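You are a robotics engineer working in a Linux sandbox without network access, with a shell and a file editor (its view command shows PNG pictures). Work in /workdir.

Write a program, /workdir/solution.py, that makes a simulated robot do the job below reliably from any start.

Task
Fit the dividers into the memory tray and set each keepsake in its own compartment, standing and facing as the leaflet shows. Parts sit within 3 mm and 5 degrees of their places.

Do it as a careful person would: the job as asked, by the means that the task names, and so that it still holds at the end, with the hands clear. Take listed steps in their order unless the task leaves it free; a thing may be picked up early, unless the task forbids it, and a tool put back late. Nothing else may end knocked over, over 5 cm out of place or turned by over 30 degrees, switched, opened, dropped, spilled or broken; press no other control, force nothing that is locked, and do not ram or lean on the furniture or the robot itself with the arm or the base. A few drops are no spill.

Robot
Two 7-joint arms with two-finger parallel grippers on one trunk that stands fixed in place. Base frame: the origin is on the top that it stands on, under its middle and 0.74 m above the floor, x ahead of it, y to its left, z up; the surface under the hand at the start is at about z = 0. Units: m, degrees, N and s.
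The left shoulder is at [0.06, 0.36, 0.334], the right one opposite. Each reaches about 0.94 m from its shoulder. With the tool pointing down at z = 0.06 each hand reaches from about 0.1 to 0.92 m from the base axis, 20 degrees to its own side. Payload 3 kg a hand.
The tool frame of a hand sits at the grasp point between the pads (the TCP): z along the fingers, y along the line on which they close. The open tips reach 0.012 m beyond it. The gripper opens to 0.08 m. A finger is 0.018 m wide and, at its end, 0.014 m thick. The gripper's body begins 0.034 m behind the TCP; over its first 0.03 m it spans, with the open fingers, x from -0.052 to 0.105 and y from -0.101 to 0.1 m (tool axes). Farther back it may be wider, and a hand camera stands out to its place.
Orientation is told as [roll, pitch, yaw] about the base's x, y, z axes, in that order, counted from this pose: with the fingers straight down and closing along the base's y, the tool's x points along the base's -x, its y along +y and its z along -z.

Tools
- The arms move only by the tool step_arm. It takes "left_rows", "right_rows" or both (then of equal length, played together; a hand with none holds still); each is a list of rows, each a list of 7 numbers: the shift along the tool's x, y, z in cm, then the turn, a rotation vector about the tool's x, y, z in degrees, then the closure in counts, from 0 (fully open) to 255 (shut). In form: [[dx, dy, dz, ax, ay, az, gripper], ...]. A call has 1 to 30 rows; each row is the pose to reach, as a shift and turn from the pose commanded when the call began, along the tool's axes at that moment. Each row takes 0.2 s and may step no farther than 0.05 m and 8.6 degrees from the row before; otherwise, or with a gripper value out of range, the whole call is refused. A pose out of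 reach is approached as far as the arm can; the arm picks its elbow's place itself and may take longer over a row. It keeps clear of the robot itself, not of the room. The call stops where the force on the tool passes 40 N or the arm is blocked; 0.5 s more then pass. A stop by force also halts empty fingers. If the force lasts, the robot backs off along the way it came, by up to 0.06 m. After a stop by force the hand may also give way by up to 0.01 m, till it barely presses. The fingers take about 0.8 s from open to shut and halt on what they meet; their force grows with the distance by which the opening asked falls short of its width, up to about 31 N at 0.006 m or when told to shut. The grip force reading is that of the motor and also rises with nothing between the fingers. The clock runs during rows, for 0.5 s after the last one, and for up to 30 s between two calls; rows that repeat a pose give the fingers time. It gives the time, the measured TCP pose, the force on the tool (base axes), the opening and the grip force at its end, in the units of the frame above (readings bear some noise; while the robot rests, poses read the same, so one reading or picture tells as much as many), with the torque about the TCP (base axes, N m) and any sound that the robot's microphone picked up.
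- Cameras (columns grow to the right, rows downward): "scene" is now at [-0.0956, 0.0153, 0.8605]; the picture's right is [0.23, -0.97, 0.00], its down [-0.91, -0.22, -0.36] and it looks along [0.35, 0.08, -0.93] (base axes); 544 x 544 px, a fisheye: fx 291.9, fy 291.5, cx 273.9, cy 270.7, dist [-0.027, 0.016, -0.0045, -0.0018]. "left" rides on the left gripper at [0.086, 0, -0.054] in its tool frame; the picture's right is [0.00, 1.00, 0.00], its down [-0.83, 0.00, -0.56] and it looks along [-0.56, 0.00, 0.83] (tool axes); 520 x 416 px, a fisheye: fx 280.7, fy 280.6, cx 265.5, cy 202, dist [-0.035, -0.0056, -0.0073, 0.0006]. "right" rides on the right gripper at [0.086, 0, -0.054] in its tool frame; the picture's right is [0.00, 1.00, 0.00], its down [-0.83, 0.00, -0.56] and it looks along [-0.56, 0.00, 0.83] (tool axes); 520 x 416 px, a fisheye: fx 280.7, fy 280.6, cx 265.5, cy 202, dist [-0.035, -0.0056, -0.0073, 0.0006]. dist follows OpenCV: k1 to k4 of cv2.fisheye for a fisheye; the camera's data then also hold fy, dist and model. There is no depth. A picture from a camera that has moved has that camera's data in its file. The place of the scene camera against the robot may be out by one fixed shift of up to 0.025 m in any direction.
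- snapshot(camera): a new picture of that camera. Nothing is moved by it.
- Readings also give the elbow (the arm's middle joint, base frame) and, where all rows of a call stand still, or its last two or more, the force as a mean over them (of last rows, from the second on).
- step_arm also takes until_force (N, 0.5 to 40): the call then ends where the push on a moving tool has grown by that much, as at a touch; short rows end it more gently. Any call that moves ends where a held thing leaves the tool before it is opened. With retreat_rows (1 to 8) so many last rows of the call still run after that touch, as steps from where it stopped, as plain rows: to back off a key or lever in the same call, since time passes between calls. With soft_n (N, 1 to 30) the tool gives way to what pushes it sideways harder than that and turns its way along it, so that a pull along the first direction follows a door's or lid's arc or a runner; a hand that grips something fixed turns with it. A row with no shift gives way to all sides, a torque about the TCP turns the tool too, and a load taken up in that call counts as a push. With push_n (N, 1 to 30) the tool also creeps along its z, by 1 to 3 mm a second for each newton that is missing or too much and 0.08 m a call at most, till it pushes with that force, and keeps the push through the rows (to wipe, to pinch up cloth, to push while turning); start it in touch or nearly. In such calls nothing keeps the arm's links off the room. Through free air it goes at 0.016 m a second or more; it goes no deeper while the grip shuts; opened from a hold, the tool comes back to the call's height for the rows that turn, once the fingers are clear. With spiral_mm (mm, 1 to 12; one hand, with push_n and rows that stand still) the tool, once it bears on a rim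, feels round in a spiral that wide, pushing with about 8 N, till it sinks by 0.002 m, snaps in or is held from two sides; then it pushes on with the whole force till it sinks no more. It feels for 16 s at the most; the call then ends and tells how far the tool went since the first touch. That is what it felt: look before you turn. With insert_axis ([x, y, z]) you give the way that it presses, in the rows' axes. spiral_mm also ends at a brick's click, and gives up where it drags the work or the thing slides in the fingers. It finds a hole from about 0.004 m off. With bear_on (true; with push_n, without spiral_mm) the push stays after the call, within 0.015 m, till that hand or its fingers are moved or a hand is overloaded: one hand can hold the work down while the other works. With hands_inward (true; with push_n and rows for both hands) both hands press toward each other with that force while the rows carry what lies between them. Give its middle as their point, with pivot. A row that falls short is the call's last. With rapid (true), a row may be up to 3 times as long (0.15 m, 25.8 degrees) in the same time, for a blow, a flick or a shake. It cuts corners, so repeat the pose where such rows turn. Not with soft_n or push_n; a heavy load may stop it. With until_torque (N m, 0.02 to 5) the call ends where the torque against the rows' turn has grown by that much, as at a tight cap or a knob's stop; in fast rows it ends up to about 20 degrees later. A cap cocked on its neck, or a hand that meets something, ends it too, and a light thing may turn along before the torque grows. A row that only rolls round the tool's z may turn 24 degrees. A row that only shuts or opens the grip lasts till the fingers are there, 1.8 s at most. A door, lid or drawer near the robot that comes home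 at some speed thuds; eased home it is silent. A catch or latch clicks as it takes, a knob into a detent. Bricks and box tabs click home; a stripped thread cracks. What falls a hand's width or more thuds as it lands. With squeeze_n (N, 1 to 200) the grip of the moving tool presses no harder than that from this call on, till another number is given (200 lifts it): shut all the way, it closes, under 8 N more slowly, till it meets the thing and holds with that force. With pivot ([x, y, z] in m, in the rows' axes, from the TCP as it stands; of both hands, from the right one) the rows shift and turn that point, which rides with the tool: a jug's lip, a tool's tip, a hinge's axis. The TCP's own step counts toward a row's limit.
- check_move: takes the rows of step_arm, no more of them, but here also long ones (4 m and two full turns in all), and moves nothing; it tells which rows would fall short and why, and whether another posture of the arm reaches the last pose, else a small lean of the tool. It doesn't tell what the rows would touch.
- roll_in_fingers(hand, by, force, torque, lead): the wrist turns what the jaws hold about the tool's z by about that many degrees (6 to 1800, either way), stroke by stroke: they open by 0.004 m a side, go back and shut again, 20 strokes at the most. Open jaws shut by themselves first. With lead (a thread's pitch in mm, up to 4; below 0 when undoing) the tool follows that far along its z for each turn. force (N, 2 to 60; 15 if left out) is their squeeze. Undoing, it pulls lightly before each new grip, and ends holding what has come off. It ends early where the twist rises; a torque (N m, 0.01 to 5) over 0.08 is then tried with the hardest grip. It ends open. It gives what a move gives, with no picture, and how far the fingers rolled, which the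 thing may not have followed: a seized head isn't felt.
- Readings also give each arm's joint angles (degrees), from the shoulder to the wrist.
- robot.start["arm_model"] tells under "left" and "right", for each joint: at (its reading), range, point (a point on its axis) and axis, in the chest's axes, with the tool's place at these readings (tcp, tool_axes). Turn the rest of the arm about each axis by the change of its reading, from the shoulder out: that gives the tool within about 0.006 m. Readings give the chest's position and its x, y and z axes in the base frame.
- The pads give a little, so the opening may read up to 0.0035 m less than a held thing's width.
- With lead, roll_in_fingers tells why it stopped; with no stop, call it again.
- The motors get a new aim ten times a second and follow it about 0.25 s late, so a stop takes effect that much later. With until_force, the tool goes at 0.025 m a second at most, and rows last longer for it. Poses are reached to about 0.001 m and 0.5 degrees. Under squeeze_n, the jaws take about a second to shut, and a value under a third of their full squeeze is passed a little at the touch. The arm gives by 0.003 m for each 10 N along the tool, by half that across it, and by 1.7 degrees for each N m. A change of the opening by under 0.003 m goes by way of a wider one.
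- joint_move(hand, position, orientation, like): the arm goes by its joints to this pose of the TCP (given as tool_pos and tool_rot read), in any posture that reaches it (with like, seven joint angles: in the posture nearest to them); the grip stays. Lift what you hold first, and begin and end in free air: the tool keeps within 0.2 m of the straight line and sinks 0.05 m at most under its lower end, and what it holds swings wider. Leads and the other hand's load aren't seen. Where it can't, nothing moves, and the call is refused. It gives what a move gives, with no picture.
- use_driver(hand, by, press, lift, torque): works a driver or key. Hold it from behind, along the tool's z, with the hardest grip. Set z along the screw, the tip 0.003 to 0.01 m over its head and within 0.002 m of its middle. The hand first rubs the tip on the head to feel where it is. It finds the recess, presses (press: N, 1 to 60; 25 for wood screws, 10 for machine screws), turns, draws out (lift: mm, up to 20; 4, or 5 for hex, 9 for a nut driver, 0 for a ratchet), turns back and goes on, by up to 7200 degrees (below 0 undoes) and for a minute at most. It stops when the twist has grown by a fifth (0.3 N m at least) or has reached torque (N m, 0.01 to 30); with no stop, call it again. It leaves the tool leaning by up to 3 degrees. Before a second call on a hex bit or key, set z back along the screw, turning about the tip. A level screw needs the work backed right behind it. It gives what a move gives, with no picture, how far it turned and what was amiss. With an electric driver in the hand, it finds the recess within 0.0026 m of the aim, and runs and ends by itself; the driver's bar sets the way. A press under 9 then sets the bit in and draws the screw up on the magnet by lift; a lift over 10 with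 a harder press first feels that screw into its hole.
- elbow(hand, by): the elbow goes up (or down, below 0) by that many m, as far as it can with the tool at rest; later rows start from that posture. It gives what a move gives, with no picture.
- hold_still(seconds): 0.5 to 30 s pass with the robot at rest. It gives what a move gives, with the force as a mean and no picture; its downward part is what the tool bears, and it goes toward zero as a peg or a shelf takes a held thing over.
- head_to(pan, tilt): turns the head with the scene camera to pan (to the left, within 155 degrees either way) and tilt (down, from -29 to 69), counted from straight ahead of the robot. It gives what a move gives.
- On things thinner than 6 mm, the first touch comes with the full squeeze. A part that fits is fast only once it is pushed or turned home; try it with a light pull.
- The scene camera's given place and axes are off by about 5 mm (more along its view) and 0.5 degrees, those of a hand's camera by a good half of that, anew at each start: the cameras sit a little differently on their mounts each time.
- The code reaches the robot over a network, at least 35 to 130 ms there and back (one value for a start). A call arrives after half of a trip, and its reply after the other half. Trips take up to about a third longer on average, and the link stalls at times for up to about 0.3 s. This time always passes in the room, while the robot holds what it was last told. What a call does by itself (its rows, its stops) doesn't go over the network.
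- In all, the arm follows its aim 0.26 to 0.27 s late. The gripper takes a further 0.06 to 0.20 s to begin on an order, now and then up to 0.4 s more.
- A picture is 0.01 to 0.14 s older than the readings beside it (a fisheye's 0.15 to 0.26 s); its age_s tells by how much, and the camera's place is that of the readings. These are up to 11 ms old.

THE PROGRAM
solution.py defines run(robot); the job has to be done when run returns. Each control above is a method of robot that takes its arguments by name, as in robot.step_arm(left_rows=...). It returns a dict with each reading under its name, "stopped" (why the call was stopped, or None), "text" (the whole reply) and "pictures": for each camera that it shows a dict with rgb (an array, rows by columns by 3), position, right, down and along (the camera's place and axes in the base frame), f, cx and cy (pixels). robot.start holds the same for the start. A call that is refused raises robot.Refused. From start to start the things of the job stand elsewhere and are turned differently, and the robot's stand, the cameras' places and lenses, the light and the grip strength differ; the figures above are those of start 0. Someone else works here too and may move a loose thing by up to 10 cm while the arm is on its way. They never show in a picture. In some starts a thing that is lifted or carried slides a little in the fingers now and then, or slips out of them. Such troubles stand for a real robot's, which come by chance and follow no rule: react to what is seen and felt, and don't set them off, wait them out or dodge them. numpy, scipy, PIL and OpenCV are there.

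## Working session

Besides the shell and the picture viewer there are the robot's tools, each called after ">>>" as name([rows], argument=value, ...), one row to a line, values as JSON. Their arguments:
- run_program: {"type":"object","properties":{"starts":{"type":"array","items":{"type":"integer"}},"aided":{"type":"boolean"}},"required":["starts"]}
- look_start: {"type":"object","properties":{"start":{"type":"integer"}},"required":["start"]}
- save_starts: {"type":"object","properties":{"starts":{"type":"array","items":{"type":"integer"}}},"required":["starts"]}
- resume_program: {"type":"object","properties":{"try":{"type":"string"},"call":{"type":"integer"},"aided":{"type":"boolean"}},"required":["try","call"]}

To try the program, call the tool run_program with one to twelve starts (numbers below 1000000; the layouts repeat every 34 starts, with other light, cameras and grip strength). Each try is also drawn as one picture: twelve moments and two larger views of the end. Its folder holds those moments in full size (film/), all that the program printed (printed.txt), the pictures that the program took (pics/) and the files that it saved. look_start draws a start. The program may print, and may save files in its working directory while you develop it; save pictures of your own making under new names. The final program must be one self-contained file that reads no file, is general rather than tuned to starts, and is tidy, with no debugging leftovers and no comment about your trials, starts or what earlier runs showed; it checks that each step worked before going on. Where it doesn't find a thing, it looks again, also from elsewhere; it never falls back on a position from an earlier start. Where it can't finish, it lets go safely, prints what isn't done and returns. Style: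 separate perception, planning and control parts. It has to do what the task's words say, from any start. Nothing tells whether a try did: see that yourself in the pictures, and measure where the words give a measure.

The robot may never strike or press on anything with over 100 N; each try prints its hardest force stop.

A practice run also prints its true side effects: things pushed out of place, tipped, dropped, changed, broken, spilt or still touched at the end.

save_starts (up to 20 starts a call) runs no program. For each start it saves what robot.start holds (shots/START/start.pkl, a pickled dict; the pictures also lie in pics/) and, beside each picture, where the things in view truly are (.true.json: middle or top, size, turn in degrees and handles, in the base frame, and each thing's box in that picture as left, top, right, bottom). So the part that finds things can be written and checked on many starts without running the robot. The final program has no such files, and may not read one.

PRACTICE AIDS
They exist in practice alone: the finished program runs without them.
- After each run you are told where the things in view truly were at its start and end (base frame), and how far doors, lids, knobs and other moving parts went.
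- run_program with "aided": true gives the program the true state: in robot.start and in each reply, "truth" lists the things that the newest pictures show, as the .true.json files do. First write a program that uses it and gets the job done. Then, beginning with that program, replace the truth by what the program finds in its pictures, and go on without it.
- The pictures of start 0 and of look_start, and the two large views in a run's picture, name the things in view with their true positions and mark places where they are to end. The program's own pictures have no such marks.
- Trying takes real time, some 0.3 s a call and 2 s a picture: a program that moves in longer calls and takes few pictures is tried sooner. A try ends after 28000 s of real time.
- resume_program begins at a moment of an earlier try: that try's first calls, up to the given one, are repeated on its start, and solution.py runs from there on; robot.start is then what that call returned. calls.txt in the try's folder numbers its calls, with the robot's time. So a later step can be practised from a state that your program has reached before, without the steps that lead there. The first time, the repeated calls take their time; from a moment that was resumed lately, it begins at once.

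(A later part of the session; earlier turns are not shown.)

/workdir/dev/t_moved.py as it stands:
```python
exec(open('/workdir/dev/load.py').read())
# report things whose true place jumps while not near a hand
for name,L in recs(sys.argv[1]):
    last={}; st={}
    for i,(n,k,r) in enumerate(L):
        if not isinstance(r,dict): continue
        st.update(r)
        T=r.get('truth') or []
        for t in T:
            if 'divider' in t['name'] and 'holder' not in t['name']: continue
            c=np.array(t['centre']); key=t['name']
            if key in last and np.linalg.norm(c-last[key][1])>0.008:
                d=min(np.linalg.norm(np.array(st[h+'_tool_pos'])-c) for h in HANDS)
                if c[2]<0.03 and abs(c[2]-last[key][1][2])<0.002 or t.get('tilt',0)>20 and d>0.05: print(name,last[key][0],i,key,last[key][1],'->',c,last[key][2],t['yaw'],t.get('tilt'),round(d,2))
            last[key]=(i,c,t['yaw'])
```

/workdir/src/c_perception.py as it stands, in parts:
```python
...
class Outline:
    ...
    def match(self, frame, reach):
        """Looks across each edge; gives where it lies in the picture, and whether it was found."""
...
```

>>> run_program(starts=[34,35,39,44,45,49,50,62,36,37,38,40], aided=true)

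```text
start 34: the program ran to its end; ended at 2758 s after 1517 calls; force stops 0; side effects: none; picture: runs/020_start34/film.png
truly, at the start (base frame, m): memory tray middle [0.322, 0.126, 0.017], turned -90.0 degrees; long divider middle [0.416, 0.465, 0.018], turned -61.0 degrees; long divider middle [0.452, 0.486, 0.018], turned -61.0 degrees; short divider middle [0.306, 0.404, 0.018], turned -61.0 degrees; short divider middle [0.342, 0.424, 0.018], turned -61.0 degrees; short divider middle [0.379, 0.445, 0.018], turned -61.0 degrees; beach photo block middle [0.51, -0.022, 0.009], turned 33.0 degrees; yellow star middle [0.535, -0.155, 0.008], turned -66.0 degrees; toy lighthouse middle [0.491, 0.121, 0.023], turned 137.0 degrees; toy boat middle [0.279, -0.289, 0.015], turned 113.0 degrees; brass compass middle [0.329, -0.093, 0.008], turned -16.0 degrees; toy beach hut middle [0.285, -0.197, 0.017], turned -138.0 degrees; sand bottle middle [0.102, 0.152, 0.021], turned -15.0 degrees; sunset photo block middle [0.045, -0.185, 0.009], turned -150.0 degrees; toy pail middle [0.156, 0.018, 0.014], turned -79.0 degrees; tray leaflet middle [0.675, 0.107, 0.133], turned -94.0 degrees
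truly, at the end (base frame, m): memory tray middle [0.324, 0.129, 0.017], turned -89.0 degrees; long divider middle [0.355, 0.13, 0.022], turned -89.0 degrees; long divider middle [0.293, 0.129, 0.022], turned -89.0 degrees; short divider middle [0.323, 0.192, 0.022], turned 1.0 degrees; short divider middle [0.324, 0.129, 0.022], turned 1.0 degrees; short divider middle [0.324, 0.068, 0.022], turned -179.0 degrees; beach photo block middle [0.385, 0.223, 0.018], turned -89.0 degrees; yellow star middle [0.387, 0.101, 0.018], turned -17.0 degrees; toy lighthouse middle [0.386, 0.037, 0.033], turned 158.0 degrees; toy boat middle [0.323, 0.223, 0.025], turned 91.0 degrees; brass compass middle [0.324, 0.162, 0.018], turned 1.0 degrees; heart keepsake middle [0.324, 0.099, 0.018], turned -90.0 degrees; toy beach hut middle [0.324, 0.039, 0.026], turned -98.0 degrees; sand bottle middle [0.259, 0.222, 0.03], turned 32.0 degrees; sunset photo block middle [0.261, 0.16, 0.018], turned -90.0 degrees; toy pail middle [0.263, 0.097, 0.023], turned -124.0 degrees
[1517] Not done: beach hut | real 7644 {'head_to': 1, 'joint_move': 281, 'snapshot': 372, 'step_arm': 1520, 'check_move': 50, 'hold_still': 47}

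start 35: the program ran to its end; ended at 1385 s after 711 calls; force stops 0; side effects: none; picture: runs/020_start35/film.png
truly, at the start (base frame, m): memory tray middle [0.352, 0.242, 0.017], turned -1.0 degrees; long divider middle [0.391, 0.498, 0.018], turned -89.0 degrees; long divider middle [0.433, 0.498, 0.018], turned -89.0 degrees; short divider middle [0.265, 0.496, 0.018], turned -89.0 degrees; short divider middle [0.307, 0.496, 0.018], turned -89.0 degrees; short divider middle [0.349, 0.497, 0.018], turned -89.0 degrees; beach photo block middle [0.103, -0.019, 0.009], turned 172.0 degrees; yellow star middle [0.346, -0.141, 0.008], turned 49.0 degrees; toy lighthouse middle [0.303, -0.058, 0.023], turned -73.0 degrees; toy boat middle [0.384, -0.061, 0.015], turned 41.0 degrees; brass compass middle [0.364, 0.041, 0.008], turned -20.0 degrees; heart keepsake middle [0.284, 0.076, 0.008], turned 44.0 degrees; toy beach hut middle [0.512, -0.014, 0.017], turned -100.0 degrees; sand bottle middle [0.185, 0.157, 0.021], turned -170.0 degrees; sunset photo block middle [0.177, 0.015, 0.009], turned -152.0 degrees; toy pail middle [0.059, -0.177, 0.014], turned -82.0 degrees
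truly, at the end (base frame, m): memory tray middle [0.35, 0.239, 0.017], turned -1.0 degrees; long divider middle [0.351, 0.27, 0.022], turned 179.0 degrees; long divider middle [0.35, 0.208, 0.022], turned 179.0 degrees; short divider middle [0.288, 0.24, 0.022], turned -91.0 degrees; short divider middle [0.35, 0.239, 0.022], turned -91.0 degrees; short divider middle [0.412, 0.238, 0.022], turned -91.0 degrees; beach photo block middle [0.259, 0.303, 0.018], turned -2.0 degrees; yellow star middle [0.382, 0.3, 0.018], turned 71.0 degrees; toy lighthouse middle [0.443, 0.299, 0.033], turned -8.0 degrees; toy boat middle [0.258, 0.242, 0.025], turned -4.0 degrees; brass compass middle [0.319, 0.239, 0.018], turned -1.0 degrees; heart keepsake middle [0.381, 0.237, 0.018], turned 0.0 degrees; toy beach hut middle [0.453, 0.236, 0.026], turned -5.0 degrees; sand bottle middle [0.255, 0.179, 0.03], turned 149.0 degrees; sunset photo block middle [0.318, 0.177, 0.018], turned -1.0 degrees; toy pail middle [0.38, 0.175, 0.023], turned 7.0 degrees
[711] All parts are in their places. | real 4081 {'head_to': 1, 'joint_move': 219, 'snapshot': 229, 'step_arm': 633, 'check_move': 30, 'hold_still': 11}

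start 39: the program ran to its end; ended at 2691 s after 1308 calls; force stops 0; side effects: none; picture: runs/020_start39/film.png
truly, at the start (base frame, m): memory tray middle [0.357, 0.218, 0.017], turned -90.0 degrees; long divider middle [0.45, 0.51, 0.018], turned -91.0 degrees; long divider middle [0.492, 0.509, 0.018], turned -91.0 degrees; short divider middle [0.324, 0.513, 0.018], turned -91.0 degrees; short divider middle [0.366, 0.512, 0.018], turned -91.0 degrees; short divider middle [0.408, 0.511, 0.018], turned -91.0 degrees; beach photo block middle [0.611, 0.024, 0.009], turned 55.0 degrees; yellow star middle [0.457, -0.191, 0.008], turned 61.0 degrees; toy lighthouse middle [0.308, 0.033, 0.023], turned 87.0 degrees; toy boat middle [0.535, 0.003, 0.015], turned 118.0 degrees; brass compass middle [0.232, 0.04, 0.008], turned 38.0 degrees; heart keepsake middle [0.174, 0.313, 0.008], turned -99.0 degrees; toy beach hut middle [0.503, 0.155, 0.017], turned -50.0 degrees; sand bottle middle [0.459, 0.023, 0.021], turned 8.0 degrees; sunset photo block middle [0.021, -0.101, 0.009], turned -141.0 degrees; toy pail middle [0.371, -0.079, 0.014], turned 150.0 degrees
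truly, at the end (base frame, m): memory tray middle [0.358, 0.216, 0.017], turned -91.0 degrees; long divider middle [0.327, 0.216, 0.022], turned 89.0 degrees; long divider middle [0.389, 0.216, 0.022], turned -91.0 degrees; short divider middle [0.359, 0.278, 0.022], turned 179.0 degrees; short divider middle [0.357, 0.154, 0.022], turned 180.0 degrees; short divider middle [0.358, 0.216, 0.022], turned 179.0 degrees; beach photo block middle [0.42, 0.307, 0.018], turned -91.0 degrees; yellow star middle [0.417, 0.182, 0.018], turned 125.0 degrees; toy lighthouse middle [0.42, 0.122, 0.033], turned 108.0 degrees; toy boat middle [0.358, 0.309, 0.025], turned 89.0 degrees; brass compass middle [0.358, 0.246, 0.018], turned 89.0 degrees; heart keepsake middle [0.174, 0.313, 0.008], turned -99.0 degrees; toy beach hut middle [0.355, 0.13, 0.026], turned 87.0 degrees; sand bottle middle [0.297, 0.31, 0.03], turned 74.0 degrees; sunset photo block middle [0.296, 0.247, 0.018], turned -91.0 degrees; toy pail middle [0.295, 0.184, 0.023], turned 147.0 degrees
[1308] Not done: heart, beach hut | real 7650 {'head_to': 0, 'joint_move': 380, 'snapshot': 319, 'step_arm': 1139, 'check_move': 51, 'hold_still': 49}

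start 44: the program ran to its end; ended at 2343 s after 1186 calls; force stops 1, the hardest at 40 N; side effects: none; picture: runs/020_start44/film.png
truly, at the start (base frame, m): memory tray middle [0.336, -0.09, 0.017], turned -90.0 degrees; long divider middle [0.25, 0.204, 0.018], turned -62.0 degrees; long divider middle [0.287, 0.223, 0.018], turned -62.0 degrees; short divider middle [0.138, 0.145, 0.018], turned -62.0 degrees; short divider middle [0.176, 0.164, 0.018], turned -62.0 degrees; short divider middle [0.213, 0.184, 0.018], turned -62.0 degrees; beach photo block middle [0.14, -0.203, 0.009], turned -163.0 degrees; yellow star middle [0.178, -0.339, 0.008], turned -100.0 degrees; toy lighthouse middle [0.508, -0.011, 0.023], turned 90.0 degrees; toy boat middle [0.337, -0.459, 0.015], turned -133.0 degrees; brass compass middle [0.223, -0.44, 0.008], turned -170.0 degrees; heart keepsake middle [0.296, -0.273, 0.008], turned 7.0 degrees; toy beach hut middle [0.496, -0.262, 0.017], turned 101.0 degrees; sand bottle middle [0.501, -0.131, 0.021], turned -74.0 degrees; sunset photo block middle [0.407, -0.391, 0.009], turned 95.0 degrees; toy pail middle [0.339, -0.551, 0.014], turned -32.0 degrees
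truly, at the end (base frame, m): memory tray middle [0.335, -0.091, 0.017], turned -90.0 degrees; long divider middle [0.305, -0.091, 0.022], turned -90.0 degrees; long divider middle [0.366, -0.091, 0.022], turned -90.0 degrees; short divider middle [0.335, -0.029, 0.022], turned 0.0 degrees; short divider middle [0.336, -0.091, 0.022], turned 0.0 degrees; short divider middle [0.336, -0.153, 0.022], turned 0.0 degrees; beach photo block middle [0.398, 0.003, 0.018], turned -90.0 degrees; yellow star middle [0.399, -0.121, 0.018], turned -89.0 degrees; toy lighthouse middle [0.398, -0.183, 0.033], turned 45.0 degrees; toy boat middle [0.336, 0.002, 0.025], turned -92.0 degrees; brass compass middle [0.336, -0.059, 0.018], turned -179.0 degrees; heart keepsake middle [0.337, -0.121, 0.018], turned -90.0 degrees; toy beach hut middle [0.335, -0.187, 0.026], turned 91.0 degrees; sand bottle middle [0.273, 0.002, 0.03], turned -101.0 degrees; sunset photo block middle [0.273, -0.06, 0.018], turned -91.0 degrees; toy pail middle [0.272, -0.124, 0.023], turned 3.0 degrees
[1186] Not done: beach hut | real 7454 {'head_to': 1, 'joint_move': 320, 'snapshot': 338, 'step_arm': 1085, 'check_move': 44, 'hold_still': 31}

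start 45: the program ran to its end; ended at 1169 s after 780 calls; force stops 0; side effects: none; picture: runs/020_start45/film.png
truly, at the start (base frame, m): memory tray middle [0.326, 0.19, 0.017], turned -82.0 degrees; long divider middle [0.467, 0.506, 0.018], turned -73.0 degrees; long divider middle [0.508, 0.518, 0.018], turned -73.0 degrees; short divider middle [0.347, 0.47, 0.018], turned -73.0 degrees; short divider middle [0.387, 0.482, 0.018], turned -73.0 degrees; short divider middle [0.427, 0.494, 0.018], turned -73.0 degrees; beach photo block middle [0.369, -0.11, 0.009], turned -34.0 degrees; yellow star middle [0.527, 0.16, 0.008], turned 61.0 degrees; toy lighthouse middle [0.488, 0.299, 0.023], turned 112.0 degrees; toy boat middle [0.522, -0.148, 0.015], turned -54.0 degrees; brass compass middle [0.422, -0.028, 0.008], turned 35.0 degrees; heart keepsake middle [0.156, 0.214, 0.008], turned -151.0 degrees; toy beach hut middle [0.221, -0.263, 0.017], turned 172.0 degrees; sand bottle middle [0.055, 0.131, 0.021], turned 35.0 degrees; toy pail middle [0.268, -0.01, 0.014], turned 36.0 degrees; tray leaflet middle [0.667, 0.241, 0.133], turned -89.0 degrees
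truly, at the end (base frame, m): memory tray middle [0.329, 0.194, 0.017], turned -82.0 degrees; long divider middle [0.298, 0.189, 0.022], turned -82.0 degrees; long divider middle [0.359, 0.198, 0.022], turned -82.0 degrees; short divider middle [0.32, 0.255, 0.022], turned 8.0 degrees; short divider middle [0.328, 0.193, 0.022], turned -172.0 degrees; short divider middle [0.337, 0.132, 0.022], turned -172.0 degrees; beach photo block middle [0.377, 0.293, 0.018], turned -82.0 degrees; yellow star middle [0.393, 0.172, 0.018], turned 61.0 degrees; toy lighthouse middle [0.403, 0.11, 0.033], turned 125.0 degrees; toy boat middle [0.316, 0.286, 0.025], turned -82.0 degrees; brass compass middle [0.324, 0.225, 0.018], turned 98.0 degrees; heart keepsake middle [0.333, 0.164, 0.018], turned -81.0 degrees; toy beach hut middle [0.341, 0.102, 0.026], turned -80.0 degrees; sand bottle middle [0.255, 0.278, 0.03], turned 39.0 degrees; sunset photo block middle [0.263, 0.215, 0.018], turned -79.0 degrees; toy pail middle [0.272, 0.153, 0.023], turned 9.0 degrees
[780] All parts are in their places. | real 1799 {'head_to': 1, 'joint_move': 198, 'snapshot': 261, 'step_arm': 647, 'check_move': 32, 'hold_still': 15}

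start 49: the program ran to its end; ended at 1121 s after 725 calls; force stops 0; side effects: none; picture: runs/020_start49/film.png
truly, at the start (base frame, m): memory tray middle [0.355, 0.216, 0.017], turned -90.0 degrees; long divider middle [0.315, 0.524, 0.018], turned -121.0 degrees; long divider middle [0.351, 0.502, 0.018], turned -121.0 degrees; short divider middle [0.207, 0.588, 0.018], turned -121.0 degrees; short divider middle [0.243, 0.566, 0.018], turned -121.0 degrees; short divider middle [0.279, 0.545, 0.018], turned -121.0 degrees; beach photo block middle [0.225, -0.086, 0.009], turned -34.0 degrees; yellow star middle [0.104, 0.021, 0.008], turned -141.0 degrees; toy lighthouse middle [0.507, 0.065, 0.023], turned 106.0 degrees; toy boat middle [0.087, 0.092, 0.015], turned -65.0 degrees; brass compass middle [0.326, -0.013, 0.008], turned -48.0 degrees; heart keepsake middle [0.28, -0.165, 0.008], turned 61.0 degrees; toy beach hut middle [0.395, -0.059, 0.017], turned 126.0 degrees; sand bottle middle [0.205, 0.059, 0.021], turned -136.0 degrees; sunset photo block middle [0.417, -0.174, 0.009], turned -81.0 degrees; toy pail middle [0.581, 0.044, 0.014], turned -136.0 degrees
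truly, at the end (base frame, m): memory tray middle [0.359, 0.216, 0.017], turned -90.0 degrees; long divider middle [0.328, 0.216, 0.022], turned 90.0 degrees; long divider middle [0.39, 0.216, 0.022], turned -90.0 degrees; short divider middle [0.359, 0.278, 0.022], turned 180.0 degrees; short divider middle [0.359, 0.216, 0.022], turned 180.0 degrees; short divider middle [0.359, 0.154, 0.022], turned 180.0 degrees; beach photo block middle [0.421, 0.308, 0.018], turned -89.0 degrees; yellow star middle [0.424, 0.184, 0.018], turned -89.0 degrees; toy lighthouse middle [0.421, 0.122, 0.033], turned 60.0 degrees; toy boat middle [0.359, 0.309, 0.025], turned -91.0 degrees; brass compass middle [0.358, 0.249, 0.018], turned 0.0 degrees; heart keepsake middle [0.358, 0.186, 0.018], turned -90.0 degrees; toy beach hut middle [0.359, 0.121, 0.026], turned 89.0 degrees; sand bottle middle [0.298, 0.309, 0.03], turned -91.0 degrees; sunset photo block middle [0.297, 0.247, 0.018], turned -90.0 degrees; toy pail middle [0.296, 0.186, 0.023], turned -116.0 degrees
[725] All parts are in their places. | real 2104 {'head_to': 0, 'joint_move': 295, 'snapshot': 205, 'step_arm': 488, 'check_move': 27, 'hold_still': 15}

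start 50: the program ran to its end; ended at 7351 s after 4686 calls; force stops 0; side effects: none; picture: runs/020_start50/film.png
truly, at the start (base frame, m): memory tray middle [0.286, -0.24, 0.017], turned -90.0 degrees; long divider middle [0.231, 0.073, 0.018], turned -71.0 degrees; long divider middle [0.27, 0.086, 0.018], turned -71.0 degrees; short divider middle [0.111, 0.032, 0.018], turned -71.0 degrees; short divider middle [0.151, 0.046, 0.018], turned -71.0 degrees; short divider middle [0.191, 0.059, 0.018], turned -71.0 degrees; beach photo block middle [0.324, -0.656, 0.009], turned -72.0 degrees; yellow star middle [0.183, -0.517, 0.008], turned 72.0 degrees; toy lighthouse middle [0.359, -0.056, 0.023], turned 65.0 degrees; toy boat middle [0.032, -0.625, 0.015], turned -62.0 degrees; brass compass middle [0.14, -0.444, 0.008], turned 92.0 degrees; heart keepsake middle [0.107, -0.556, 0.008], turned 101.0 degrees; toy beach hut middle [0.118, -0.184, 0.017], turned 113.0 degrees; sand bottle middle [0.226, -0.612, 0.021], turned -61.0 degrees; sunset photo block middle [0.432, -0.388, 0.009], turned -1.0 degrees; toy pail middle [0.362, -0.485, 0.014], turned -112.0 degrees
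truly, at the end (base frame, m): memory tray middle [0.288, -0.239, 0.017], turned -90.0 degrees; long divider middle [0.257, -0.239, 0.022], turned -90.0 degrees; long divider middle [0.319, -0.238, 0.022], turned -90.0 degrees; short divider middle [0.288, -0.177, 0.022], turned 0.0 degrees; short divider middle [0.288, -0.239, 0.022], turned 0.0 degrees; short divider middle [0.289, -0.301, 0.022], turned 0.0 degrees; beach photo block middle [0.35, -0.145, 0.018], turned -89.0 degrees; yellow star middle [0.183, -0.517, 0.008], turned 72.0 degrees; toy lighthouse middle [0.351, -0.332, 0.033], turned 68.0 degrees; toy boat middle [0.032, -0.625, 0.015], turned -62.0 degrees; brass compass middle [0.14, -0.444, 0.008], turned 92.0 degrees; heart keepsake middle [0.107, -0.556, 0.008], turned 101.0 degrees; toy beach hut middle [0.29, -0.327, 0.026], turned 86.0 degrees; sand bottle middle [0.226, -0.612, 0.021], turned -61.0 degrees; sunset photo block middle [0.227, -0.208, 0.018], turned -89.0 degrees; toy pail middle [0.227, -0.27, 0.023], turned -32.0 degrees
[4686] Not done: star, boat, compass, heart, beach hut, sand bottle | real 11371 {'head_to': 1, 'joint_move': 2191, 'snapshot': 1689, 'step_arm': 1490, 'check_move': 24, 'hold_still': 7}

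start 62: the program ran to its end; ended at 484 s after 320 calls; force stops 0; side effects: none; picture: runs/020_start62/film.png
truly, at the start (base frame, m): memory tray middle [0.336, 0.11, 0.017], turned -90.0 degrees; long divider middle [0.41, 0.432, 0.018], turned -67.0 degrees; long divider middle [0.449, 0.448, 0.018], turned -67.0 degrees; short divider middle [0.294, 0.383, 0.018], turned -67.0 degrees; short divider middle [0.333, 0.399, 0.018], turned -67.0 degrees; short divider middle [0.372, 0.415, 0.018], turned -67.0 degrees; beach photo block middle [0.463, -0.186, 0.009], turned -58.0 degrees; yellow star middle [0.308, -0.181, 0.008], turned -53.0 degrees; toy lighthouse middle [0.386, -0.244, 0.023], turned 65.0 degrees; toy boat middle [0.101, -0.238, 0.015], turned 120.0 degrees; brass compass middle [0.174, 0.178, 0.008], turned -67.0 degrees; heart keepsake middle [0.314, -0.285, 0.008], turned 165.0 degrees; toy beach hut middle [0.491, 0.014, 0.017], turned 16.0 degrees; sand bottle middle [0.494, 0.202, 0.021], turned -167.0 degrees; sunset photo block middle [0.419, -0.093, 0.009], turned 83.0 degrees; toy pail middle [0.208, -0.183, 0.014], turned 148.0 degrees
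truly, at the end (base frame, m): memory tray middle [0.337, 0.096, 0.017], turned -92.0 degrees; long divider middle [0.41, 0.431, 0.018], turned -67.0 degrees; long divider middle [0.356, 0.083, 0.024], turned -91.0 degrees; short divider middle [0.294, 0.383, 0.018], turned -67.0 degrees; short divider middle [0.332, 0.399, 0.018], turned -67.0 degrees; short divider middle [0.371, 0.415, 0.018], turned -67.0 degrees; beach photo block middle [0.463, -0.186, 0.009], turned -58.0 degrees; yellow star middle [0.308, -0.181, 0.008], turned -53.0 degrees; toy lighthouse middle [0.386, -0.244, 0.023], turned 65.0 degrees; toy boat middle [0.101, -0.238, 0.015], turned 120.0 degrees; brass compass middle [0.174, 0.178, 0.008], turned -67.0 degrees; heart keepsake middle [0.314, -0.285, 0.008], turned 165.0 degrees; toy beach hut middle [0.491, 0.014, 0.017], turned 16.0 degrees; sand bottle middle [0.494, 0.202, 0.021], turned -167.0 degrees; sunset photo block middle [0.419, -0.093, 0.009], turned 83.0 degrees; toy pail middle [0.208, -0.183, 0.014], turned 148.0 degrees
[320] Not done: long divider, long divider, short divider, short divider, short divider, beach photo, star, lighthouse, boat, compass, heart, beach hut, sand bottle, sunset photo, pail | real 816 {'head_to': 0, 'joint_move': 67, 'snapshot': 89, 'step_arm': 352, 'check_move': 14, 'hold_still': 24}

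start 36: the program ran to its end; ended at 1190 s after 715 calls; force stops 4, the hardest at 52 N; side effects: none; picture: runs/020_start36/film.png
truly, at the start (base frame, m): memory tray middle [0.325, 0.185, 0.017], turned -93.0 degrees; long divider middle [0.437, 0.487, 0.018], turned -97.0 degrees; long divider middle [0.479, 0.482, 0.018], turned -97.0 degrees; short divider middle [0.312, 0.502, 0.018], turned -97.0 degrees; short divider middle [0.354, 0.497, 0.018], turned -97.0 degrees; short divider middle [0.395, 0.492, 0.018], turned -97.0 degrees; beach photo block middle [0.507, -0.09, 0.009], turned 149.0 degrees; yellow star middle [0.142, -0.209, 0.008], turned -168.0 degrees; toy lighthouse middle [0.42, -0.047, 0.023], turned 170.0 degrees; toy boat middle [0.141, 0.014, 0.015], turned 62.0 degrees; brass compass middle [0.488, 0.12, 0.008], turned 20.0 degrees; heart keepsake middle [0.391, -0.177, 0.008], turned -170.0 degrees; toy beach hut middle [0.284, 0.009, 0.017], turned -70.0 degrees; sand bottle middle [0.494, 0.057, 0.021], turned 14.0 degrees; sunset photo block middle [0.245, -0.073, 0.009], turned -136.0 degrees; toy pail middle [0.315, -0.061, 0.014], turned 23.0 degrees
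truly, at the end (base frame, m): memory tray middle [0.324, 0.192, 0.017], turned -92.0 degrees; long divider middle [0.264, 0.217, 0.025], turned 91.0 degrees; long divider middle [0.356, 0.191, 0.022], turned 88.0 degrees; short divider middle [0.326, 0.253, 0.037], turned -2.0 degrees; short divider middle [0.351, 0.497, 0.018], turned -96.0 degrees; short divider middle [0.392, 0.493, 0.018], turned -96.0 degrees; beach photo block middle [0.507, -0.09, 0.009], turned 149.0 degrees; yellow star middle [0.142, -0.209, 0.008], turned -168.0 degrees; toy lighthouse middle [0.42, -0.047, 0.023], turned 170.0 degrees; toy boat middle [0.141, 0.014, 0.015], turned 62.0 degrees; brass compass middle [0.488, 0.12, 0.008], turned 20.0 degrees; heart keepsake middle [0.391, -0.177, 0.008], turned -170.0 degrees; toy beach hut middle [0.284, 0.009, 0.017], turned -70.0 degrees; sand bottle middle [0.494, 0.057, 0.021], turned 14.0 degrees; sunset photo block middle [0.245, -0.073, 0.009], turned -136.0 degrees; toy pail middle [0.315, -0.061, 0.014], turned 23.0 degrees
[715] Not done: short divider, short divider, short divider, beach photo, star, lighthouse, boat, compass, heart, beach hut, sand bottle, sunset photo, pail | real 1800 {'head_to': 1, 'joint_move': 251, 'snapshot': 185, 'step_arm': 592, 'check_move': 46, 'hold_still': 42}

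start 37: the program ran to its end; ended at 1876 s after 886 calls; force stops 0; side effects: none; picture: runs/020_start37/film.png
truly, at the start (base frame, m): memory tray middle [0.4, 0.052, 0.017], turned -101.0 degrees; long divider middle [0.366, 0.4, 0.018], turned -80.0 degrees; long divider middle [0.407, 0.407, 0.018], turned -80.0 degrees; short divider middle [0.242, 0.377, 0.018], turned -80.0 degrees; short divider middle [0.283, 0.385, 0.018], turned -80.0 degrees; short divider middle [0.324, 0.392, 0.018], turned -80.0 degrees; beach photo block middle [0.267, -0.387, 0.009], turned 110.0 degrees; yellow star middle [0.331, -0.314, 0.008], turned -6.0 degrees; toy lighthouse middle [0.178, -0.067, 0.023], turned 151.0 degrees; toy boat middle [0.379, -0.41, 0.015], turned -161.0 degrees; brass compass middle [0.226, -0.217, 0.008], turned 131.0 degrees; heart keepsake middle [0.204, -0.131, 0.008], turned 131.0 degrees; toy beach hut middle [0.075, -0.195, 0.017], turned -100.0 degrees; sand bottle middle [0.086, -0.065, 0.021], turned 112.0 degrees; sunset photo block middle [0.436, -0.235, 0.009], turned -42.0 degrees; toy pail middle [0.342, -0.176, 0.014], turned 82.0 degrees
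truly, at the end (base frame, m): memory tray middle [0.398, 0.051, 0.017], turned -101.0 degrees; long divider middle [0.368, 0.056, 0.022], turned -101.0 degrees; long divider middle [0.428, 0.045, 0.022], turned -101.0 degrees; short divider middle [0.41, 0.111, 0.022], turned 169.0 degrees; short divider middle [0.398, 0.05, 0.022], turned -11.0 degrees; short divider middle [0.386, -0.01, 0.022], turned -11.0 degrees; beach photo block middle [0.476, 0.131, 0.018], turned -101.0 degrees; yellow star middle [0.451, 0.009, 0.018], turned 44.0 degrees; toy lighthouse middle [0.442, -0.053, 0.033], turned 141.0 degrees; toy boat middle [0.414, 0.142, 0.025], turned -103.0 degrees; brass compass middle [0.404, 0.082, 0.018], turned 169.0 degrees; heart keepsake middle [0.392, 0.02, 0.018], turned -100.0 degrees; toy beach hut middle [0.377, -0.043, 0.026], turned -101.0 degrees; sand bottle middle [0.354, 0.153, 0.03], turned -169.0 degrees; sunset photo block middle [0.343, 0.093, 0.018], turned -101.0 degrees; toy pail middle [0.33, 0.032, 0.023], turned -18.0 degrees
[886] Not done: beach hut | real 6796 {'head_to': 1, 'joint_move': 215, 'snapshot': 263, 'step_arm': 879, 'check_move': 34, 'hold_still': 14}

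start 38: the program ran to its end; ended at 915 s after 626 calls; force stops 0; side effects: none; picture: runs/020_start38/film.png
truly, at the start (base frame, m): memory tray middle [0.373, 0.211, 0.017], turned 172.0 degrees; long divider middle [0.364, 0.569, 0.018], turned -70.0 degrees; long divider middle [0.403, 0.584, 0.018], turned -70.0 degrees; short divider middle [0.245, 0.526, 0.018], turned -70.0 degrees; short divider middle [0.285, 0.54, 0.018], turned -70.0 degrees; short divider middle [0.324, 0.555, 0.018], turned -70.0 degrees; beach photo block middle [0.32, -0.205, 0.009], turned -130.0 degrees; yellow star middle [0.157, -0.022, 0.008], turned -142.0 degrees; toy lighthouse middle [0.36, -0.137, 0.023], turned 101.0 degrees; toy boat middle [0.287, -0.072, 0.015], turned -32.0 degrees; brass compass middle [0.088, -0.214, 0.008], turned -66.0 degrees; heart keepsake middle [0.471, 0.03, 0.008], turned 41.0 degrees; toy beach hut middle [0.227, 0.029, 0.017], turned 163.0 degrees; sand bottle middle [0.332, -0.007, 0.021], turned -105.0 degrees; sunset photo block middle [0.146, 0.177, 0.009], turned 81.0 degrees; toy pail middle [0.157, -0.195, 0.014], turned 155.0 degrees
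truly, at the end (base frame, m): memory tray middle [0.374, 0.21, 0.017], turned 172.0 degrees; long divider middle [0.37, 0.179, 0.022], turned 172.0 degrees; long divider middle [0.379, 0.241, 0.022], turned -8.0 degrees; short divider middle [0.245, 0.525, 0.018], turned -70.0 degrees; short divider middle [0.284, 0.54, 0.018], turned -70.0 degrees; short divider middle [0.323, 0.554, 0.018], turned -70.0 degrees; beach photo block middle [0.32, -0.205, 0.009], turned -130.0 degrees; yellow star middle [0.157, -0.022, 0.008], turned -142.0 degrees; toy lighthouse middle [0.36, -0.137, 0.023], turned 101.0 degrees; toy boat middle [0.287, -0.072, 0.015], turned -32.0 degrees; brass compass middle [0.088, -0.214, 0.008], turned -66.0 degrees; heart keepsake middle [0.471, 0.03, 0.008], turned 41.0 degrees; toy beach hut middle [0.227, 0.029, 0.017], turned 163.0 degrees; sand bottle middle [0.332, -0.007, 0.021], turned -105.0 degrees; sunset photo block middle [0.146, 0.177, 0.009], turned 81.0 degrees; toy pail middle [0.157, -0.195, 0.014], turned 155.0 degrees
[626] Not done: long divider, short divider, short divider, short divider, beach photo, star, lighthouse, boat, compass, heart, beach hut, sand bottle, sunset photo, pail | real 1345 {'head_to': 1, 'joint_move': 101, 'snapshot': 155, 'step_arm': 611, 'check_move': 25, 'hold_still': 36}

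start 40: the program ran to its end; ended at 2355 s after 1209 calls; force stops 0; side effects: none; picture: runs/020_start40/film.png
truly, at the start (base frame, m): memory tray middle [0.275, 0.2, 0.017], turned -106.0 degrees; long divider middle [0.301, 0.552, 0.018], turned -73.0 degrees; long divider middle [0.341, 0.564, 0.018], turned -73.0 degrees; short divider middle [0.18, 0.516, 0.018], turned -73.0 degrees; short divider middle [0.221, 0.528, 0.018], turned -73.0 degrees; short divider middle [0.261, 0.54, 0.018], turned -73.0 degrees; beach photo block middle [0.332, -0.127, 0.009], turned 27.0 degrees; yellow star middle [0.53, 0.007, 0.008], turned 93.0 degrees; toy lighthouse middle [0.529, 0.288, 0.023], turned -116.0 degrees; toy boat middle [0.295, -0.042, 0.015], turned 77.0 degrees; brass compass middle [0.481, -0.06, 0.008], turned -160.0 degrees; heart keepsake middle [0.385, -0.238, 0.008], turned 32.0 degrees; toy beach hut middle [0.377, 0.395, 0.017], turned -90.0 degrees; sand bottle middle [0.183, -0.097, 0.021], turned 49.0 degrees; sunset photo block middle [0.212, -0.003, 0.009], turned 141.0 degrees; toy pail middle [0.254, -0.153, 0.014], turned -48.0 degrees
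truly, at the end (base frame, m): memory tray middle [0.275, 0.19, 0.017], turned -106.0 degrees; long divider middle [0.245, 0.199, 0.022], turned 75.0 degrees; long divider middle [0.305, 0.182, 0.022], turned 75.0 degrees; short divider middle [0.292, 0.25, 0.022], turned 165.0 degrees; short divider middle [0.275, 0.19, 0.022], turned 165.0 degrees; short divider middle [0.259, 0.13, 0.022], turned 164.0 degrees; beach photo block middle [0.36, 0.264, 0.018], turned -105.0 degrees; yellow star middle [0.326, 0.143, 0.018], turned 111.0 degrees; toy lighthouse middle [0.31, 0.085, 0.033], turned 165.0 degrees; toy boat middle [0.3, 0.28, 0.025], turned 74.0 degrees; brass compass middle [0.283, 0.221, 0.018], turned -106.0 degrees; heart keepsake middle [0.266, 0.159, 0.018], turned -104.0 degrees; toy beach hut middle [0.249, 0.106, 0.026], turned 68.0 degrees; sand bottle middle [0.239, 0.298, 0.03], turned -125.0 degrees; sunset photo block middle [0.224, 0.237, 0.018], turned -105.0 degrees; toy pail middle [0.207, 0.177, 0.023], turned -43.0 degrees
[1209] Not done: beach hut | real 7467 {'head_to': 0, 'joint_move': 276, 'snapshot': 317, 'step_arm': 1132, 'check_move': 54, 'hold_still': 51}
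```

```bash
cd /workdir; export OMP_NUM_THREADS=1 OPENBLAS_NUM_THREADS=1; python - <<'E'
import glob,re,collections
for f in sorted(glob.glob('runs/020_*/notes.txt')):
    c=collections.Counter()
    for l in open(f):
        m=re.match(r'\[\d+\] ([a-z ]+): (.*)',l)
        if m and not m.group(1).startswith('  '): c[(m.group(1),m.group(2)[:45])]+=1
        elif re.match(r'\[\d+\]\s+(travel|view|joint_move refused)',l): c[('-',re.sub(r'\[.*?\]','',l).strip()[:45])]+=1
    print(f[5:16],'; '.join(f'{a}: {b} x{n}' for (a,b),n in c.items()))
E
python dev/t_moved.py 020
```

```text
020_start34 long divider: it lies otherwise than was thought x2; long divider: it doesn't find its slots x6; -: joint_move refused x1; heart: it lies otherwise than was thought x1; beach hut: no hand can get at it x21; sunset photo: it lies otherwise than was thought x1
020_start35 compass: it slipped out of the fingers x1; beach hut: no hand can get at it x11; sunset photo: it lies otherwise than was thought x1
020_start36 long divider: the arm can't reach there x2; long divider: the hand didn't get where it was sent x1; long divider: the hand was stopped in free air x1; long divider: no hand can get at it x3; short divider: it can't be made out in the fingers x6; -: joint_move refused x2; short divider: it lies otherwise than was thought x5; short divider: the hand was stopped in free air x3
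020_start37 -: joint_move refused x4; -: travel: the right arm didn't get where it was x3; short divider: the right arm didn't get where it was sent x1; short divider: the arm can't reach there x2; short divider: it doesn't find its slots x3; beach hut: no hand can get at it x20
020_start38 long divider: it doesn't find its slots x3; long divider: it isn't where it was x1; long divider: it is nowhere to be seen x7
020_start39 long divider: it doesn't find its slots x1; heart: it isn't where it was x1; heart: the arm can't reach there x10; heart: the hand didn't get where it was sent x2; -: joint_move refused x1; heart: no hand can get at it x9; beach hut: no hand can get at it x11
020_start40 -: joint_move refused x5; short divider: it can't be made out in the fingers x3; lighthouse: it isn't where it was x1; beach hut: no hand can get at it x20; -: travel: the right arm didn't get where it was x3; pail: the right arm didn't get where it was sent x1
020_start44 long divider: it doesn't find its slots x5; long divider: it lies otherwise than was thought x1; beach photo: the arm can't reach there x1; star: the arm can't reach there x3; compass: there is no room to let go x3; beach hut: no hand can get at it x21
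020_start45 -: joint_move refused x1; -: travel: the left arm didn't get where it was  x1; short divider: it doesn't find its slots x1; heart: the arm can't reach there x1; sunset photo: it isn't where it was x2
020_start49 star: there is no room to let go x3; compass: it lies otherwise than was thought x1; beach hut: no hand can get at it x3; sunset photo: it lies otherwise than was thought x1
020_start50 -: joint_move refused x1; long divider: it doesn't find its slots x3; star: it is nowhere to be seen x22; boat: it is nowhere to be seen x22; compass: it is nowhere to be seen x22; heart: it is nowhere to be seen x22; beach hut: no hand can get at it x20; sand bottle: it is nowhere to be seen x22
020_start62 long divider: it doesn't find its slots x2; long divider: it can't be made out in its place x1; long divider: it is nowhere to be seen x7
020_start40 764 765 toy lighthouse [0.529 0.288 0.023] -> [0.53  0.32  0.023] -116.0 -115.0 0 0.09
020_start40 765 766 toy lighthouse [0.53  0.32  0.023] -> [0.532 0.358 0.023] -115.0 -109.0 0 0.11
```

```bash
cd /workdir; cut -c1-150 runs/020_start34/notes.txt | grep -v "  tray \|stop: stopped in row" | head -120
```

```text
[23] left 4 calibrated 0.91 [0.3225 0.1256] -89.73 [ 4.9415  2.3645 -3.1166] [ 0.0108  0.2939 -0.2996]
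[38] right 4 calibrated 0.94 [0.3224 0.1253] -89.86 [-2.2501  2.3555 -4.0034] [-0.2719 -0.009   0.2893]
[41] long divider left 6.1 True Grip(width=4, tips=11, angle=0, x=0, y=0, cost=0) 0
[45]   see long divider [416.6 464.3   6. ] 119.35 c3.0 v0.91 e0.93
[48]   see long divider [420.4 458.2   6. ] 119.37 c2.9 v0.89 e0.95
[52]   gripped 0.0036 4 [ 0.1 -0.2 -0.7]
[59]   held [0.2 0.  3.1] [-0.  -1.6  0. ] 0.67 0.75 0.75 0.74
[62]   held [0.2 0.  3.1] [-0.  -1.7  0. ] 0.75 0.75 0.75 0.75
[64]    over [ 1.3 -0.3 28.3  1.2 -0.9 35.3] [-0.6 -0.7 -0.7] [0.   0.02 0.01]
[65]    in [ 1.3  0.1 19.2  1.2 -0.5 26.2] [ 0.4 -0.5  0. ] [-0.02 -0.01 -0.01]
[67]    over [-0.2  0.2 20.9 -0.3 -0.4 27.9] [ 1.6 -0.9  0.7] [0.   0.03 0.01]
[68]    in [ 0.2  0.8 21.6  0.2  0.6 22. ] [ 0.5 -0.5 -0.2] [0.02 0.01 0.  ]
[70]    home [ 0.2 -0.2  8.4  0.2 -0.4  7.4] [-0.4 -0.9  0.2] [-0.01 -0.05 -0.02]
[73]    home [-0.8  0.5  8.  -0.8  0.3  8. ] [ 0.6 -0.2 -0.6] [0.   0.   0.04]
[76]    home [ 0.4 -0.7  8.1  0.4 -0.5  7.6] [-0.  -0.3  0.8] [-0.04  0.05  0.  ]
[79]    home [0.6 0.4 7.6 0.6 1.  8. ] [0.2 0.4 0.7] [-0.01  0.    0.  ]
[82]    home [-0.9 -0.1  7.7 -0.9  0.1  8.1] [-0.  -0.2 -1.2] [-0.01  0.02  0.03]
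[92]   error long divider [-3.4 -0.4 10.9] [0.  5.2 0.2] 0.88
[92] long divider right 1.2 True Grip(width=4, tips=11, angle=0, x=0, y=0, cost=0) 0
[95]   see long divider [353.6 117.8  20.9] -89.81 c1.3 v0.88 e0.94
[98]   see long divider [353.6 120.6  20.9] -89.83 c1.3 v0.91 e0.91
[101]   gripped 0.0035 4 [ 1.2 -0.   0.2]
[107]   held [0.  0.  0.9] [ 0. -0.  0.] 0.92 0.92
[110]   held [0.  0.  1.1] [ 0.  -0.1  0. ] 0.92 0.93
[112]    over [ 0.4 -0.1 28.1  0.3  0.  36.1] [ 0.1 -0.1 -0.7] [ 0.01 -0.    0.  ]
[113]    in [-0.3 -1.6 19.  -0.4 -1.4 27. ] [-0.6 -1.1  1.1] [0.   0.01 0.  ]
[115]    over [-1.3 -0.3 19.8 -1.4 -0.1 27.8] [-0.1  0.2 -0.1] [0.02 0.02 0.  ]
[116]    in [-0.5 -0.2 20.2 -0.5 -0.5 22. ] [0.3 0.6 2.5] [ 0.02 -0.28  0.  ]
[119]   held [0.  0.  1.2] [-0.  -0.2 -0. ] 0.93 0.94
[121]    over [ 1.7  0.3 27.5  1.6  2.1 35.6] [-0.  -0.2  0. ] [ 0.04 -0.02  0.  ]
[122]    in [ 1.8  1.1 19.   1.6  2.9 27.6] [ 0.4  0.4 -0.1] [-0.02  0.01 -0.02]
[124]    over [-0.8 -1.6 21.5 -0.9  0.2 29.6] [ 0.3 -0.1 -0.6] [ 0.03  0.04 -0.01]
[125]    in [-0.  -2.9 19.9 -0.1  0.3 21.8] [0.8 0.6 2.1] [ 0.01 -0.26  0.02]
[128]   held [ 0.1 -0.   1.3] [-0.  -0.3 -0. ] 0.93 0.93
[130]    over [ 1.7  0.4 28.3  1.5 -0.6 35.8] [ 0.3  0.6 -0.1] [ 0.03 -0.    0.02]
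[131]    in [ 2.   1.3 21.1  1.8  0.3 28.6] [ 0.4 -0.6  0. ] [ 0.01 -0.    0.03]
[133]    over [ 0.4 -0.7 20.   0.2 -1.7 27.5] [-0.4  1.  -0.6] [ 0.02 -0.03 -0.01]
[134]    in [ 0.4 -0.2 18.5  0.4 -1.6 21.6] [0.2 0.4 2.3] [-0.02 -0.29 -0.01]
[137]   held [ 0.1 -0.   2. ] [-0.  -0.3  0. ] 0.92 0.94
[139]    over [ 0.5 -0.2 28.6  0.4  1.3 36.2] [-0.1 -0.7 -0.1] [ 0.01 -0.    0.01]
[140]    in [ 0.7 -0.3 20.2  0.6  1.2 27.8] [-0.1 -1.3  0.2] [ 0.    0.02 -0.02]
[142]    over [-0.3 -0.2 19.9 -0.4  1.3 27.5] [ 0.9 -0.6 -0.1] [ 0.01  0.01 -0.02]
[143]    in [ 0.  -0.5 19.7  0.   0.1 20.7] [-0.2 -0.5  1.3] [ 0.01 -0.07 -0.04]
[145]    home [ 0.1 -1.4  9.3  0.1  0.1  9.8] [-0.2  0.2  1.7] [-0.02 -0.22  0.02]
[148]    home [0.7 1.1 9.2 0.7 2.6 9.7] [-0.8  0.   1.2] [-0.   -0.17  0.01]
[151]    home [ 0.1 -0.1  8.9  0.1  1.4  9. ] [0.5 0.5 0.3] [ 0.02 -0.1  -0.01]
[154]    home [-1.4 -0.9  9.1 -1.4  2.8  9.2] [0.5 0.9 0.4] [ 0.01 -0.04  0.  ]
[157]    home [-0.3  0.2 10.  -0.4  1.7  8.4] [-0.  -0.9  1. ] [-0.02 -0.1   0.02]
[164]   error long divider [-1.1 -0.3 10.4] [0.  5.5 0.4] 0.83
[164] long divider right 1.2 True Grip(width=4, tips=11, angle=0, x=0, y=0, cost=0) 0
[167]   see long divider [353.9 119.2  20.4] 90.27 c1.4 v0.92 e0.93
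[170]   see long divider [353.7 110.   20.4] 90.29 c1.3 v0.89 e0.89
[174]   gripped 0.0033 4 [ 1.1  0.5 -0.1]
[180]   held [-0.   0.   0.8] [-0.   0.1 -0. ] 0.86 0.88
[183]   held [ 0.  -0.   0.9] [-0.   0.1 -0. ] 0.88 0.88
[185]    over [ 1.5  0.1 27.7  1.3 -0.1 35.2] [-0.1  0.2  0. ] [ 0.02 -0.02  0.  ]
[186]    in [ 0.7  1.2 20.3  0.6  1.  27.8] [-0.5  0.3 -1. ] [-0.03  0.03  0.  ]
[188]    over [-0.5  0.5 19.9 -0.7  0.3 27.4] [-0.  -0.8 -0.3] [ 0.    0.01 -0.01]
[189]    in [-0.9 -0.7 19.6 -0.9 -0.5 22.6] [ 0.2 -0.2  2.2] [ 0.02 -0.28  0.03]
[192]   held [0.  0.  1.9] [-0.   0.1  0. ] 0.8 0.82
[194]    over [ 1.1  0.4 27.7  1.   0.5 36.2] [ 0.7  0.2 -0.1] [0.03 0.03 0.03]
[195]    in [ 1.  -0.4 20.1  0.9 -0.3 28.6] [0.  0.2 0.4] [ 0.04 -0.01  0.01]
[197]    over [ 0.4  0.8 18.9  0.2  0.8 27.4] [-0.4  0.5 -0.1] [-0.01  0.01  0.  ]
[198]    in [ 0.1  0.3 18.4  0.1  0.9 20.8] [-1.1  0.5  3.2] [ 0.05 -0.28  0.02]
[201]   held [0.  0.  3.8] [-0.  0.  0.] 0.79 0.8
[203]    over [ 1.1 -0.1 29.   1.  -0.9 37.2] [-1.4  0.  -1.1] [-0.01  0.01  0.  ]
[204]    in [ 1.6 -0.1 22.   1.5 -0.9 30.2] [-0.1  0.2 -0.1] [-0.01  0.02 -0.03]
[206]    over [ 0.7  0.2 19.6  0.6 -0.6 27.8] [ 0.4 -0.   0.1] [-0.02  0.01  0.01]
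[207]    in [ 0.5 -0.9 18.8  0.5 -1.7 20. ] [ 0.6 -0.7  0.2] [ 0.02 -0.05 -0.01]
[209]    home [ 0.6  0.5  7.6  0.6 -1.1  8.4] [0.5 0.2 0.9] [-0.01 -0.14  0.04]
[212]    home [ 0.6 -0.6  7.6  0.6 -0.   8.4] [ 0.4 -0.5  1.1] [ 0.01 -0.15 -0.03]
[215]    home [-0.  -0.1  8.3 -0.  -1.3  8.1] [-0.1 -0.5  1. ] [-0.05 -0.16  0.04]
[218]    home [-1.3  0.1  8.4 -1.3 -1.1  7.4] [-0.2  0.4  1.8] [ 0.01 -0.17  0.  ]
[221]    home [ 0.4  0.1  8.   0.4 -1.1  7.8] [-0.3 -0.1  0.3] [-0.   -0.1   0.04]
[228]   error long divider [ 5.1  5.7 17.9] [-0.  6.  0.] 0.75
[228] long divider right 1.2 True Grip(width=4, tips=11, angle=0, x=0, y=0, cost=0) 0
[231]   see long divider [354.7 112.2  27.9] 89.88 c1.3 v0.90 e0.62
[234]   see long divider [354.7 112.1  27.9] 90.04 c1.3 v0.90 e0.82
[238]   gripped 0.003 4 [0.  0.5 0.2]
[244]   held [-0. -0.  0.] [ 0. -0. -0.] 0.53 0.53 0.54 0.53
[247]   held [4.9 0.  3.7] [-0.  -3.9 -0. ] 0.63 0.72 0.73 0.75
[249]    over [ 1.5  0.1 27.7  1.3 -0.3 36.8] [-0.1 -0.5  1.8] [-0.06 -0.16 -0.07]
[250]    in [ 0.5  0.3 18.8  0.4  0.3 27.3] [-0.8  0.4  0.5] [-0.02 -0.13 -0.01]
[253]   held [ 5.9 -0.   3.7] [-0.  -3.8 -0. ] 0.7 0.73 0.76 0.73
[255]    over [ 0.9  0.4 27.7  0.7  0.4 35.3] [ 0.1  0.1 -0.2] [ 0.01 -0.    0.03]
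[256]    in [ 0.9  0.5 17.8  0.8  0.5 26.7] [0.9 0.2 1.3] [-0.01 -0.18 -0.03]
[259]   held [ 6.5 -0.   2.4] [-0.  -3.9 -0. ] 0.73 0.73 0.72 0.73
[261]    over [ 1.4 -0.2 28.6  1.3 -0.2 36.3] [ 0.1 -0.5 -0.4] [-0.01 -0.02 -0.01]
[262]    in [ 0.9 -1.9 21.1  0.8 -1.9 28.4] [-0.  -0.1 -0.1] [-0.02  0.02  0.02]
[264]    over [ 0.   0.6 20.3 -0.1  0.6 28. ] [ 0.1 -0.6  0.1] [-0.01 -0.03  0.02]
[265]    in [ 0.1  0.5 20.9  0.1  0.5 21.5] [-0.2 -0.1  1.3] [-0.02 -0.18 -0.04]
[268]   held [ 9.4 -0.  12.9] [ 0.  -4.9 -0. ] 0.69 0.74 0.76
[270]    over [ 1.2 -0.8 28.6  1.1  1.  36.4] [ 0.4  0.6 -0.6] [-0.01  0.02  0.02]
[271]    in [ 1.1  1.  19.7  1.   2.8 27.5] [ 0.2  0.1 -0.6] [-0.03 -0.01 -0.01]
[273]    over [ 0.8 -1.6 20.8  0.7  0.2 28.6] [-0.7  0.1 -0.6] [-0.   -0.01 -0.01]
[274]    in [-0.4 -1.6 20.2 -0.4  0.2 20.2] [ 0.8  0.1 -0.4] [ 0.    0.05 -0.02]
[276]    home [ 1.4 -2.1  5.7  1.4  0.1  7.4] [-0.3 -0.7  0.3] [-0.02 -0.01  0.03]
[279]    home [ 0.1 -0.6  7.2  0.1  1.   6.3] [-0.8 -0.8  0.2] [-0.02 -0.08 -0.04]
[282]    home [-0.3 -1.6  6.5 -0.3 -0.1  6.5] [ 0.4  0.4 -0.5] [-0.   -0.01 -0.01]
[285]    home [ 0.1 -0.1  6.2  0.1  1.4  6.6] [ 0.5 -1.1  1. ] [-0.03 -0.04 -0.03]
[288]    home [-0.2 -0.1  7.1 -0.2  1.8  6.6] [ 0.3 -1.5  0.5] [-0.03 -0.14 -0.13]
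[295]   error long divider [-0.7 -1.   3.8] [-0.   7.5  0.1] 0.72
[295] long divider right 2.5 True Grip(width=4, tips=11, angle=0, x=0, y=0, cost=0) 0
[298]   see long divider [354.7 152.   13.8] 90.48 c1.2 v1.00 e0.87
[298] long divider: it lies otherwise than was thought
[298] long divider right 1.4 True Grip(width=4, tips=11, angle=0, x=0, y=0, cost=0) 0
[301]   see long divider [355.  143.8  13.8] 90.36 c1.7 v0.92 e0.95
[304]   see long divider [354.8 133.6  13.8] 90.43 c1.6 v0.90 e0.91
[308]   gripped 0.0035 4 [-0.5 -0.5 -0.3]
[314]   held [ 0.8  0.  -1.6] [ 0.   4.1 -0. ] 0.53 0.62 0.61 0.6
[317]   held [ 0.8  0.  -1.9] [0.  4.2 0. ] 0.62 0.65 0.66 0.65
[319]    over [ 1.2 -0.1 28.3  1.1 -0.8 35.4] [ 0.1 -0.9  0. ] [0.02 0.02 0.  ]
[320]    in [ 0.8 -0.1 20.3  0.7 -0.8 27.4] [ 0.2 -0.1 -0.6] [ 0.    0.01 -0.01]
[322]    over [-0.9  1.  21.1 -1.   0.3 28.2] [ 0.5  0.2 -0.4] [ 0.    0.03 -0.01]
[323]    in [-1.8  0.5 20.7 -1.8 -0.2 20.8] [ 0.9 -0.1  0.3] [0.01 0.02 0.01]
[325]    home [-1.3  0.4  5.2 -1.3  0.6  6.6] [-1.6  0.9  1.5] [ 0.01 -0.14 -0.07]
[328]    home [ 0.8 -0.7  5.   0.8 -0.1  6. ] [ 0.5 -0.1  0.9] [ 0.02 -0.12  0.01]
[331]    home [ 0.3  1.1  6.   0.3 -0.3  5.6] [-0.5  0.4  1.4] [ 0.02 -0.19  0.02]
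[334]    home [-0.6 -0.7  6.5 -0.6  0.   5.2] [-0.4 -0.1  1.7] [ 0.05 -0.15  0.01]
[337]    home [ 0.1 -1.2  5.6  0.1 -0.1  4.8] [0.  0.3 0.7] [ 0.05 -0.1   0.01]
```

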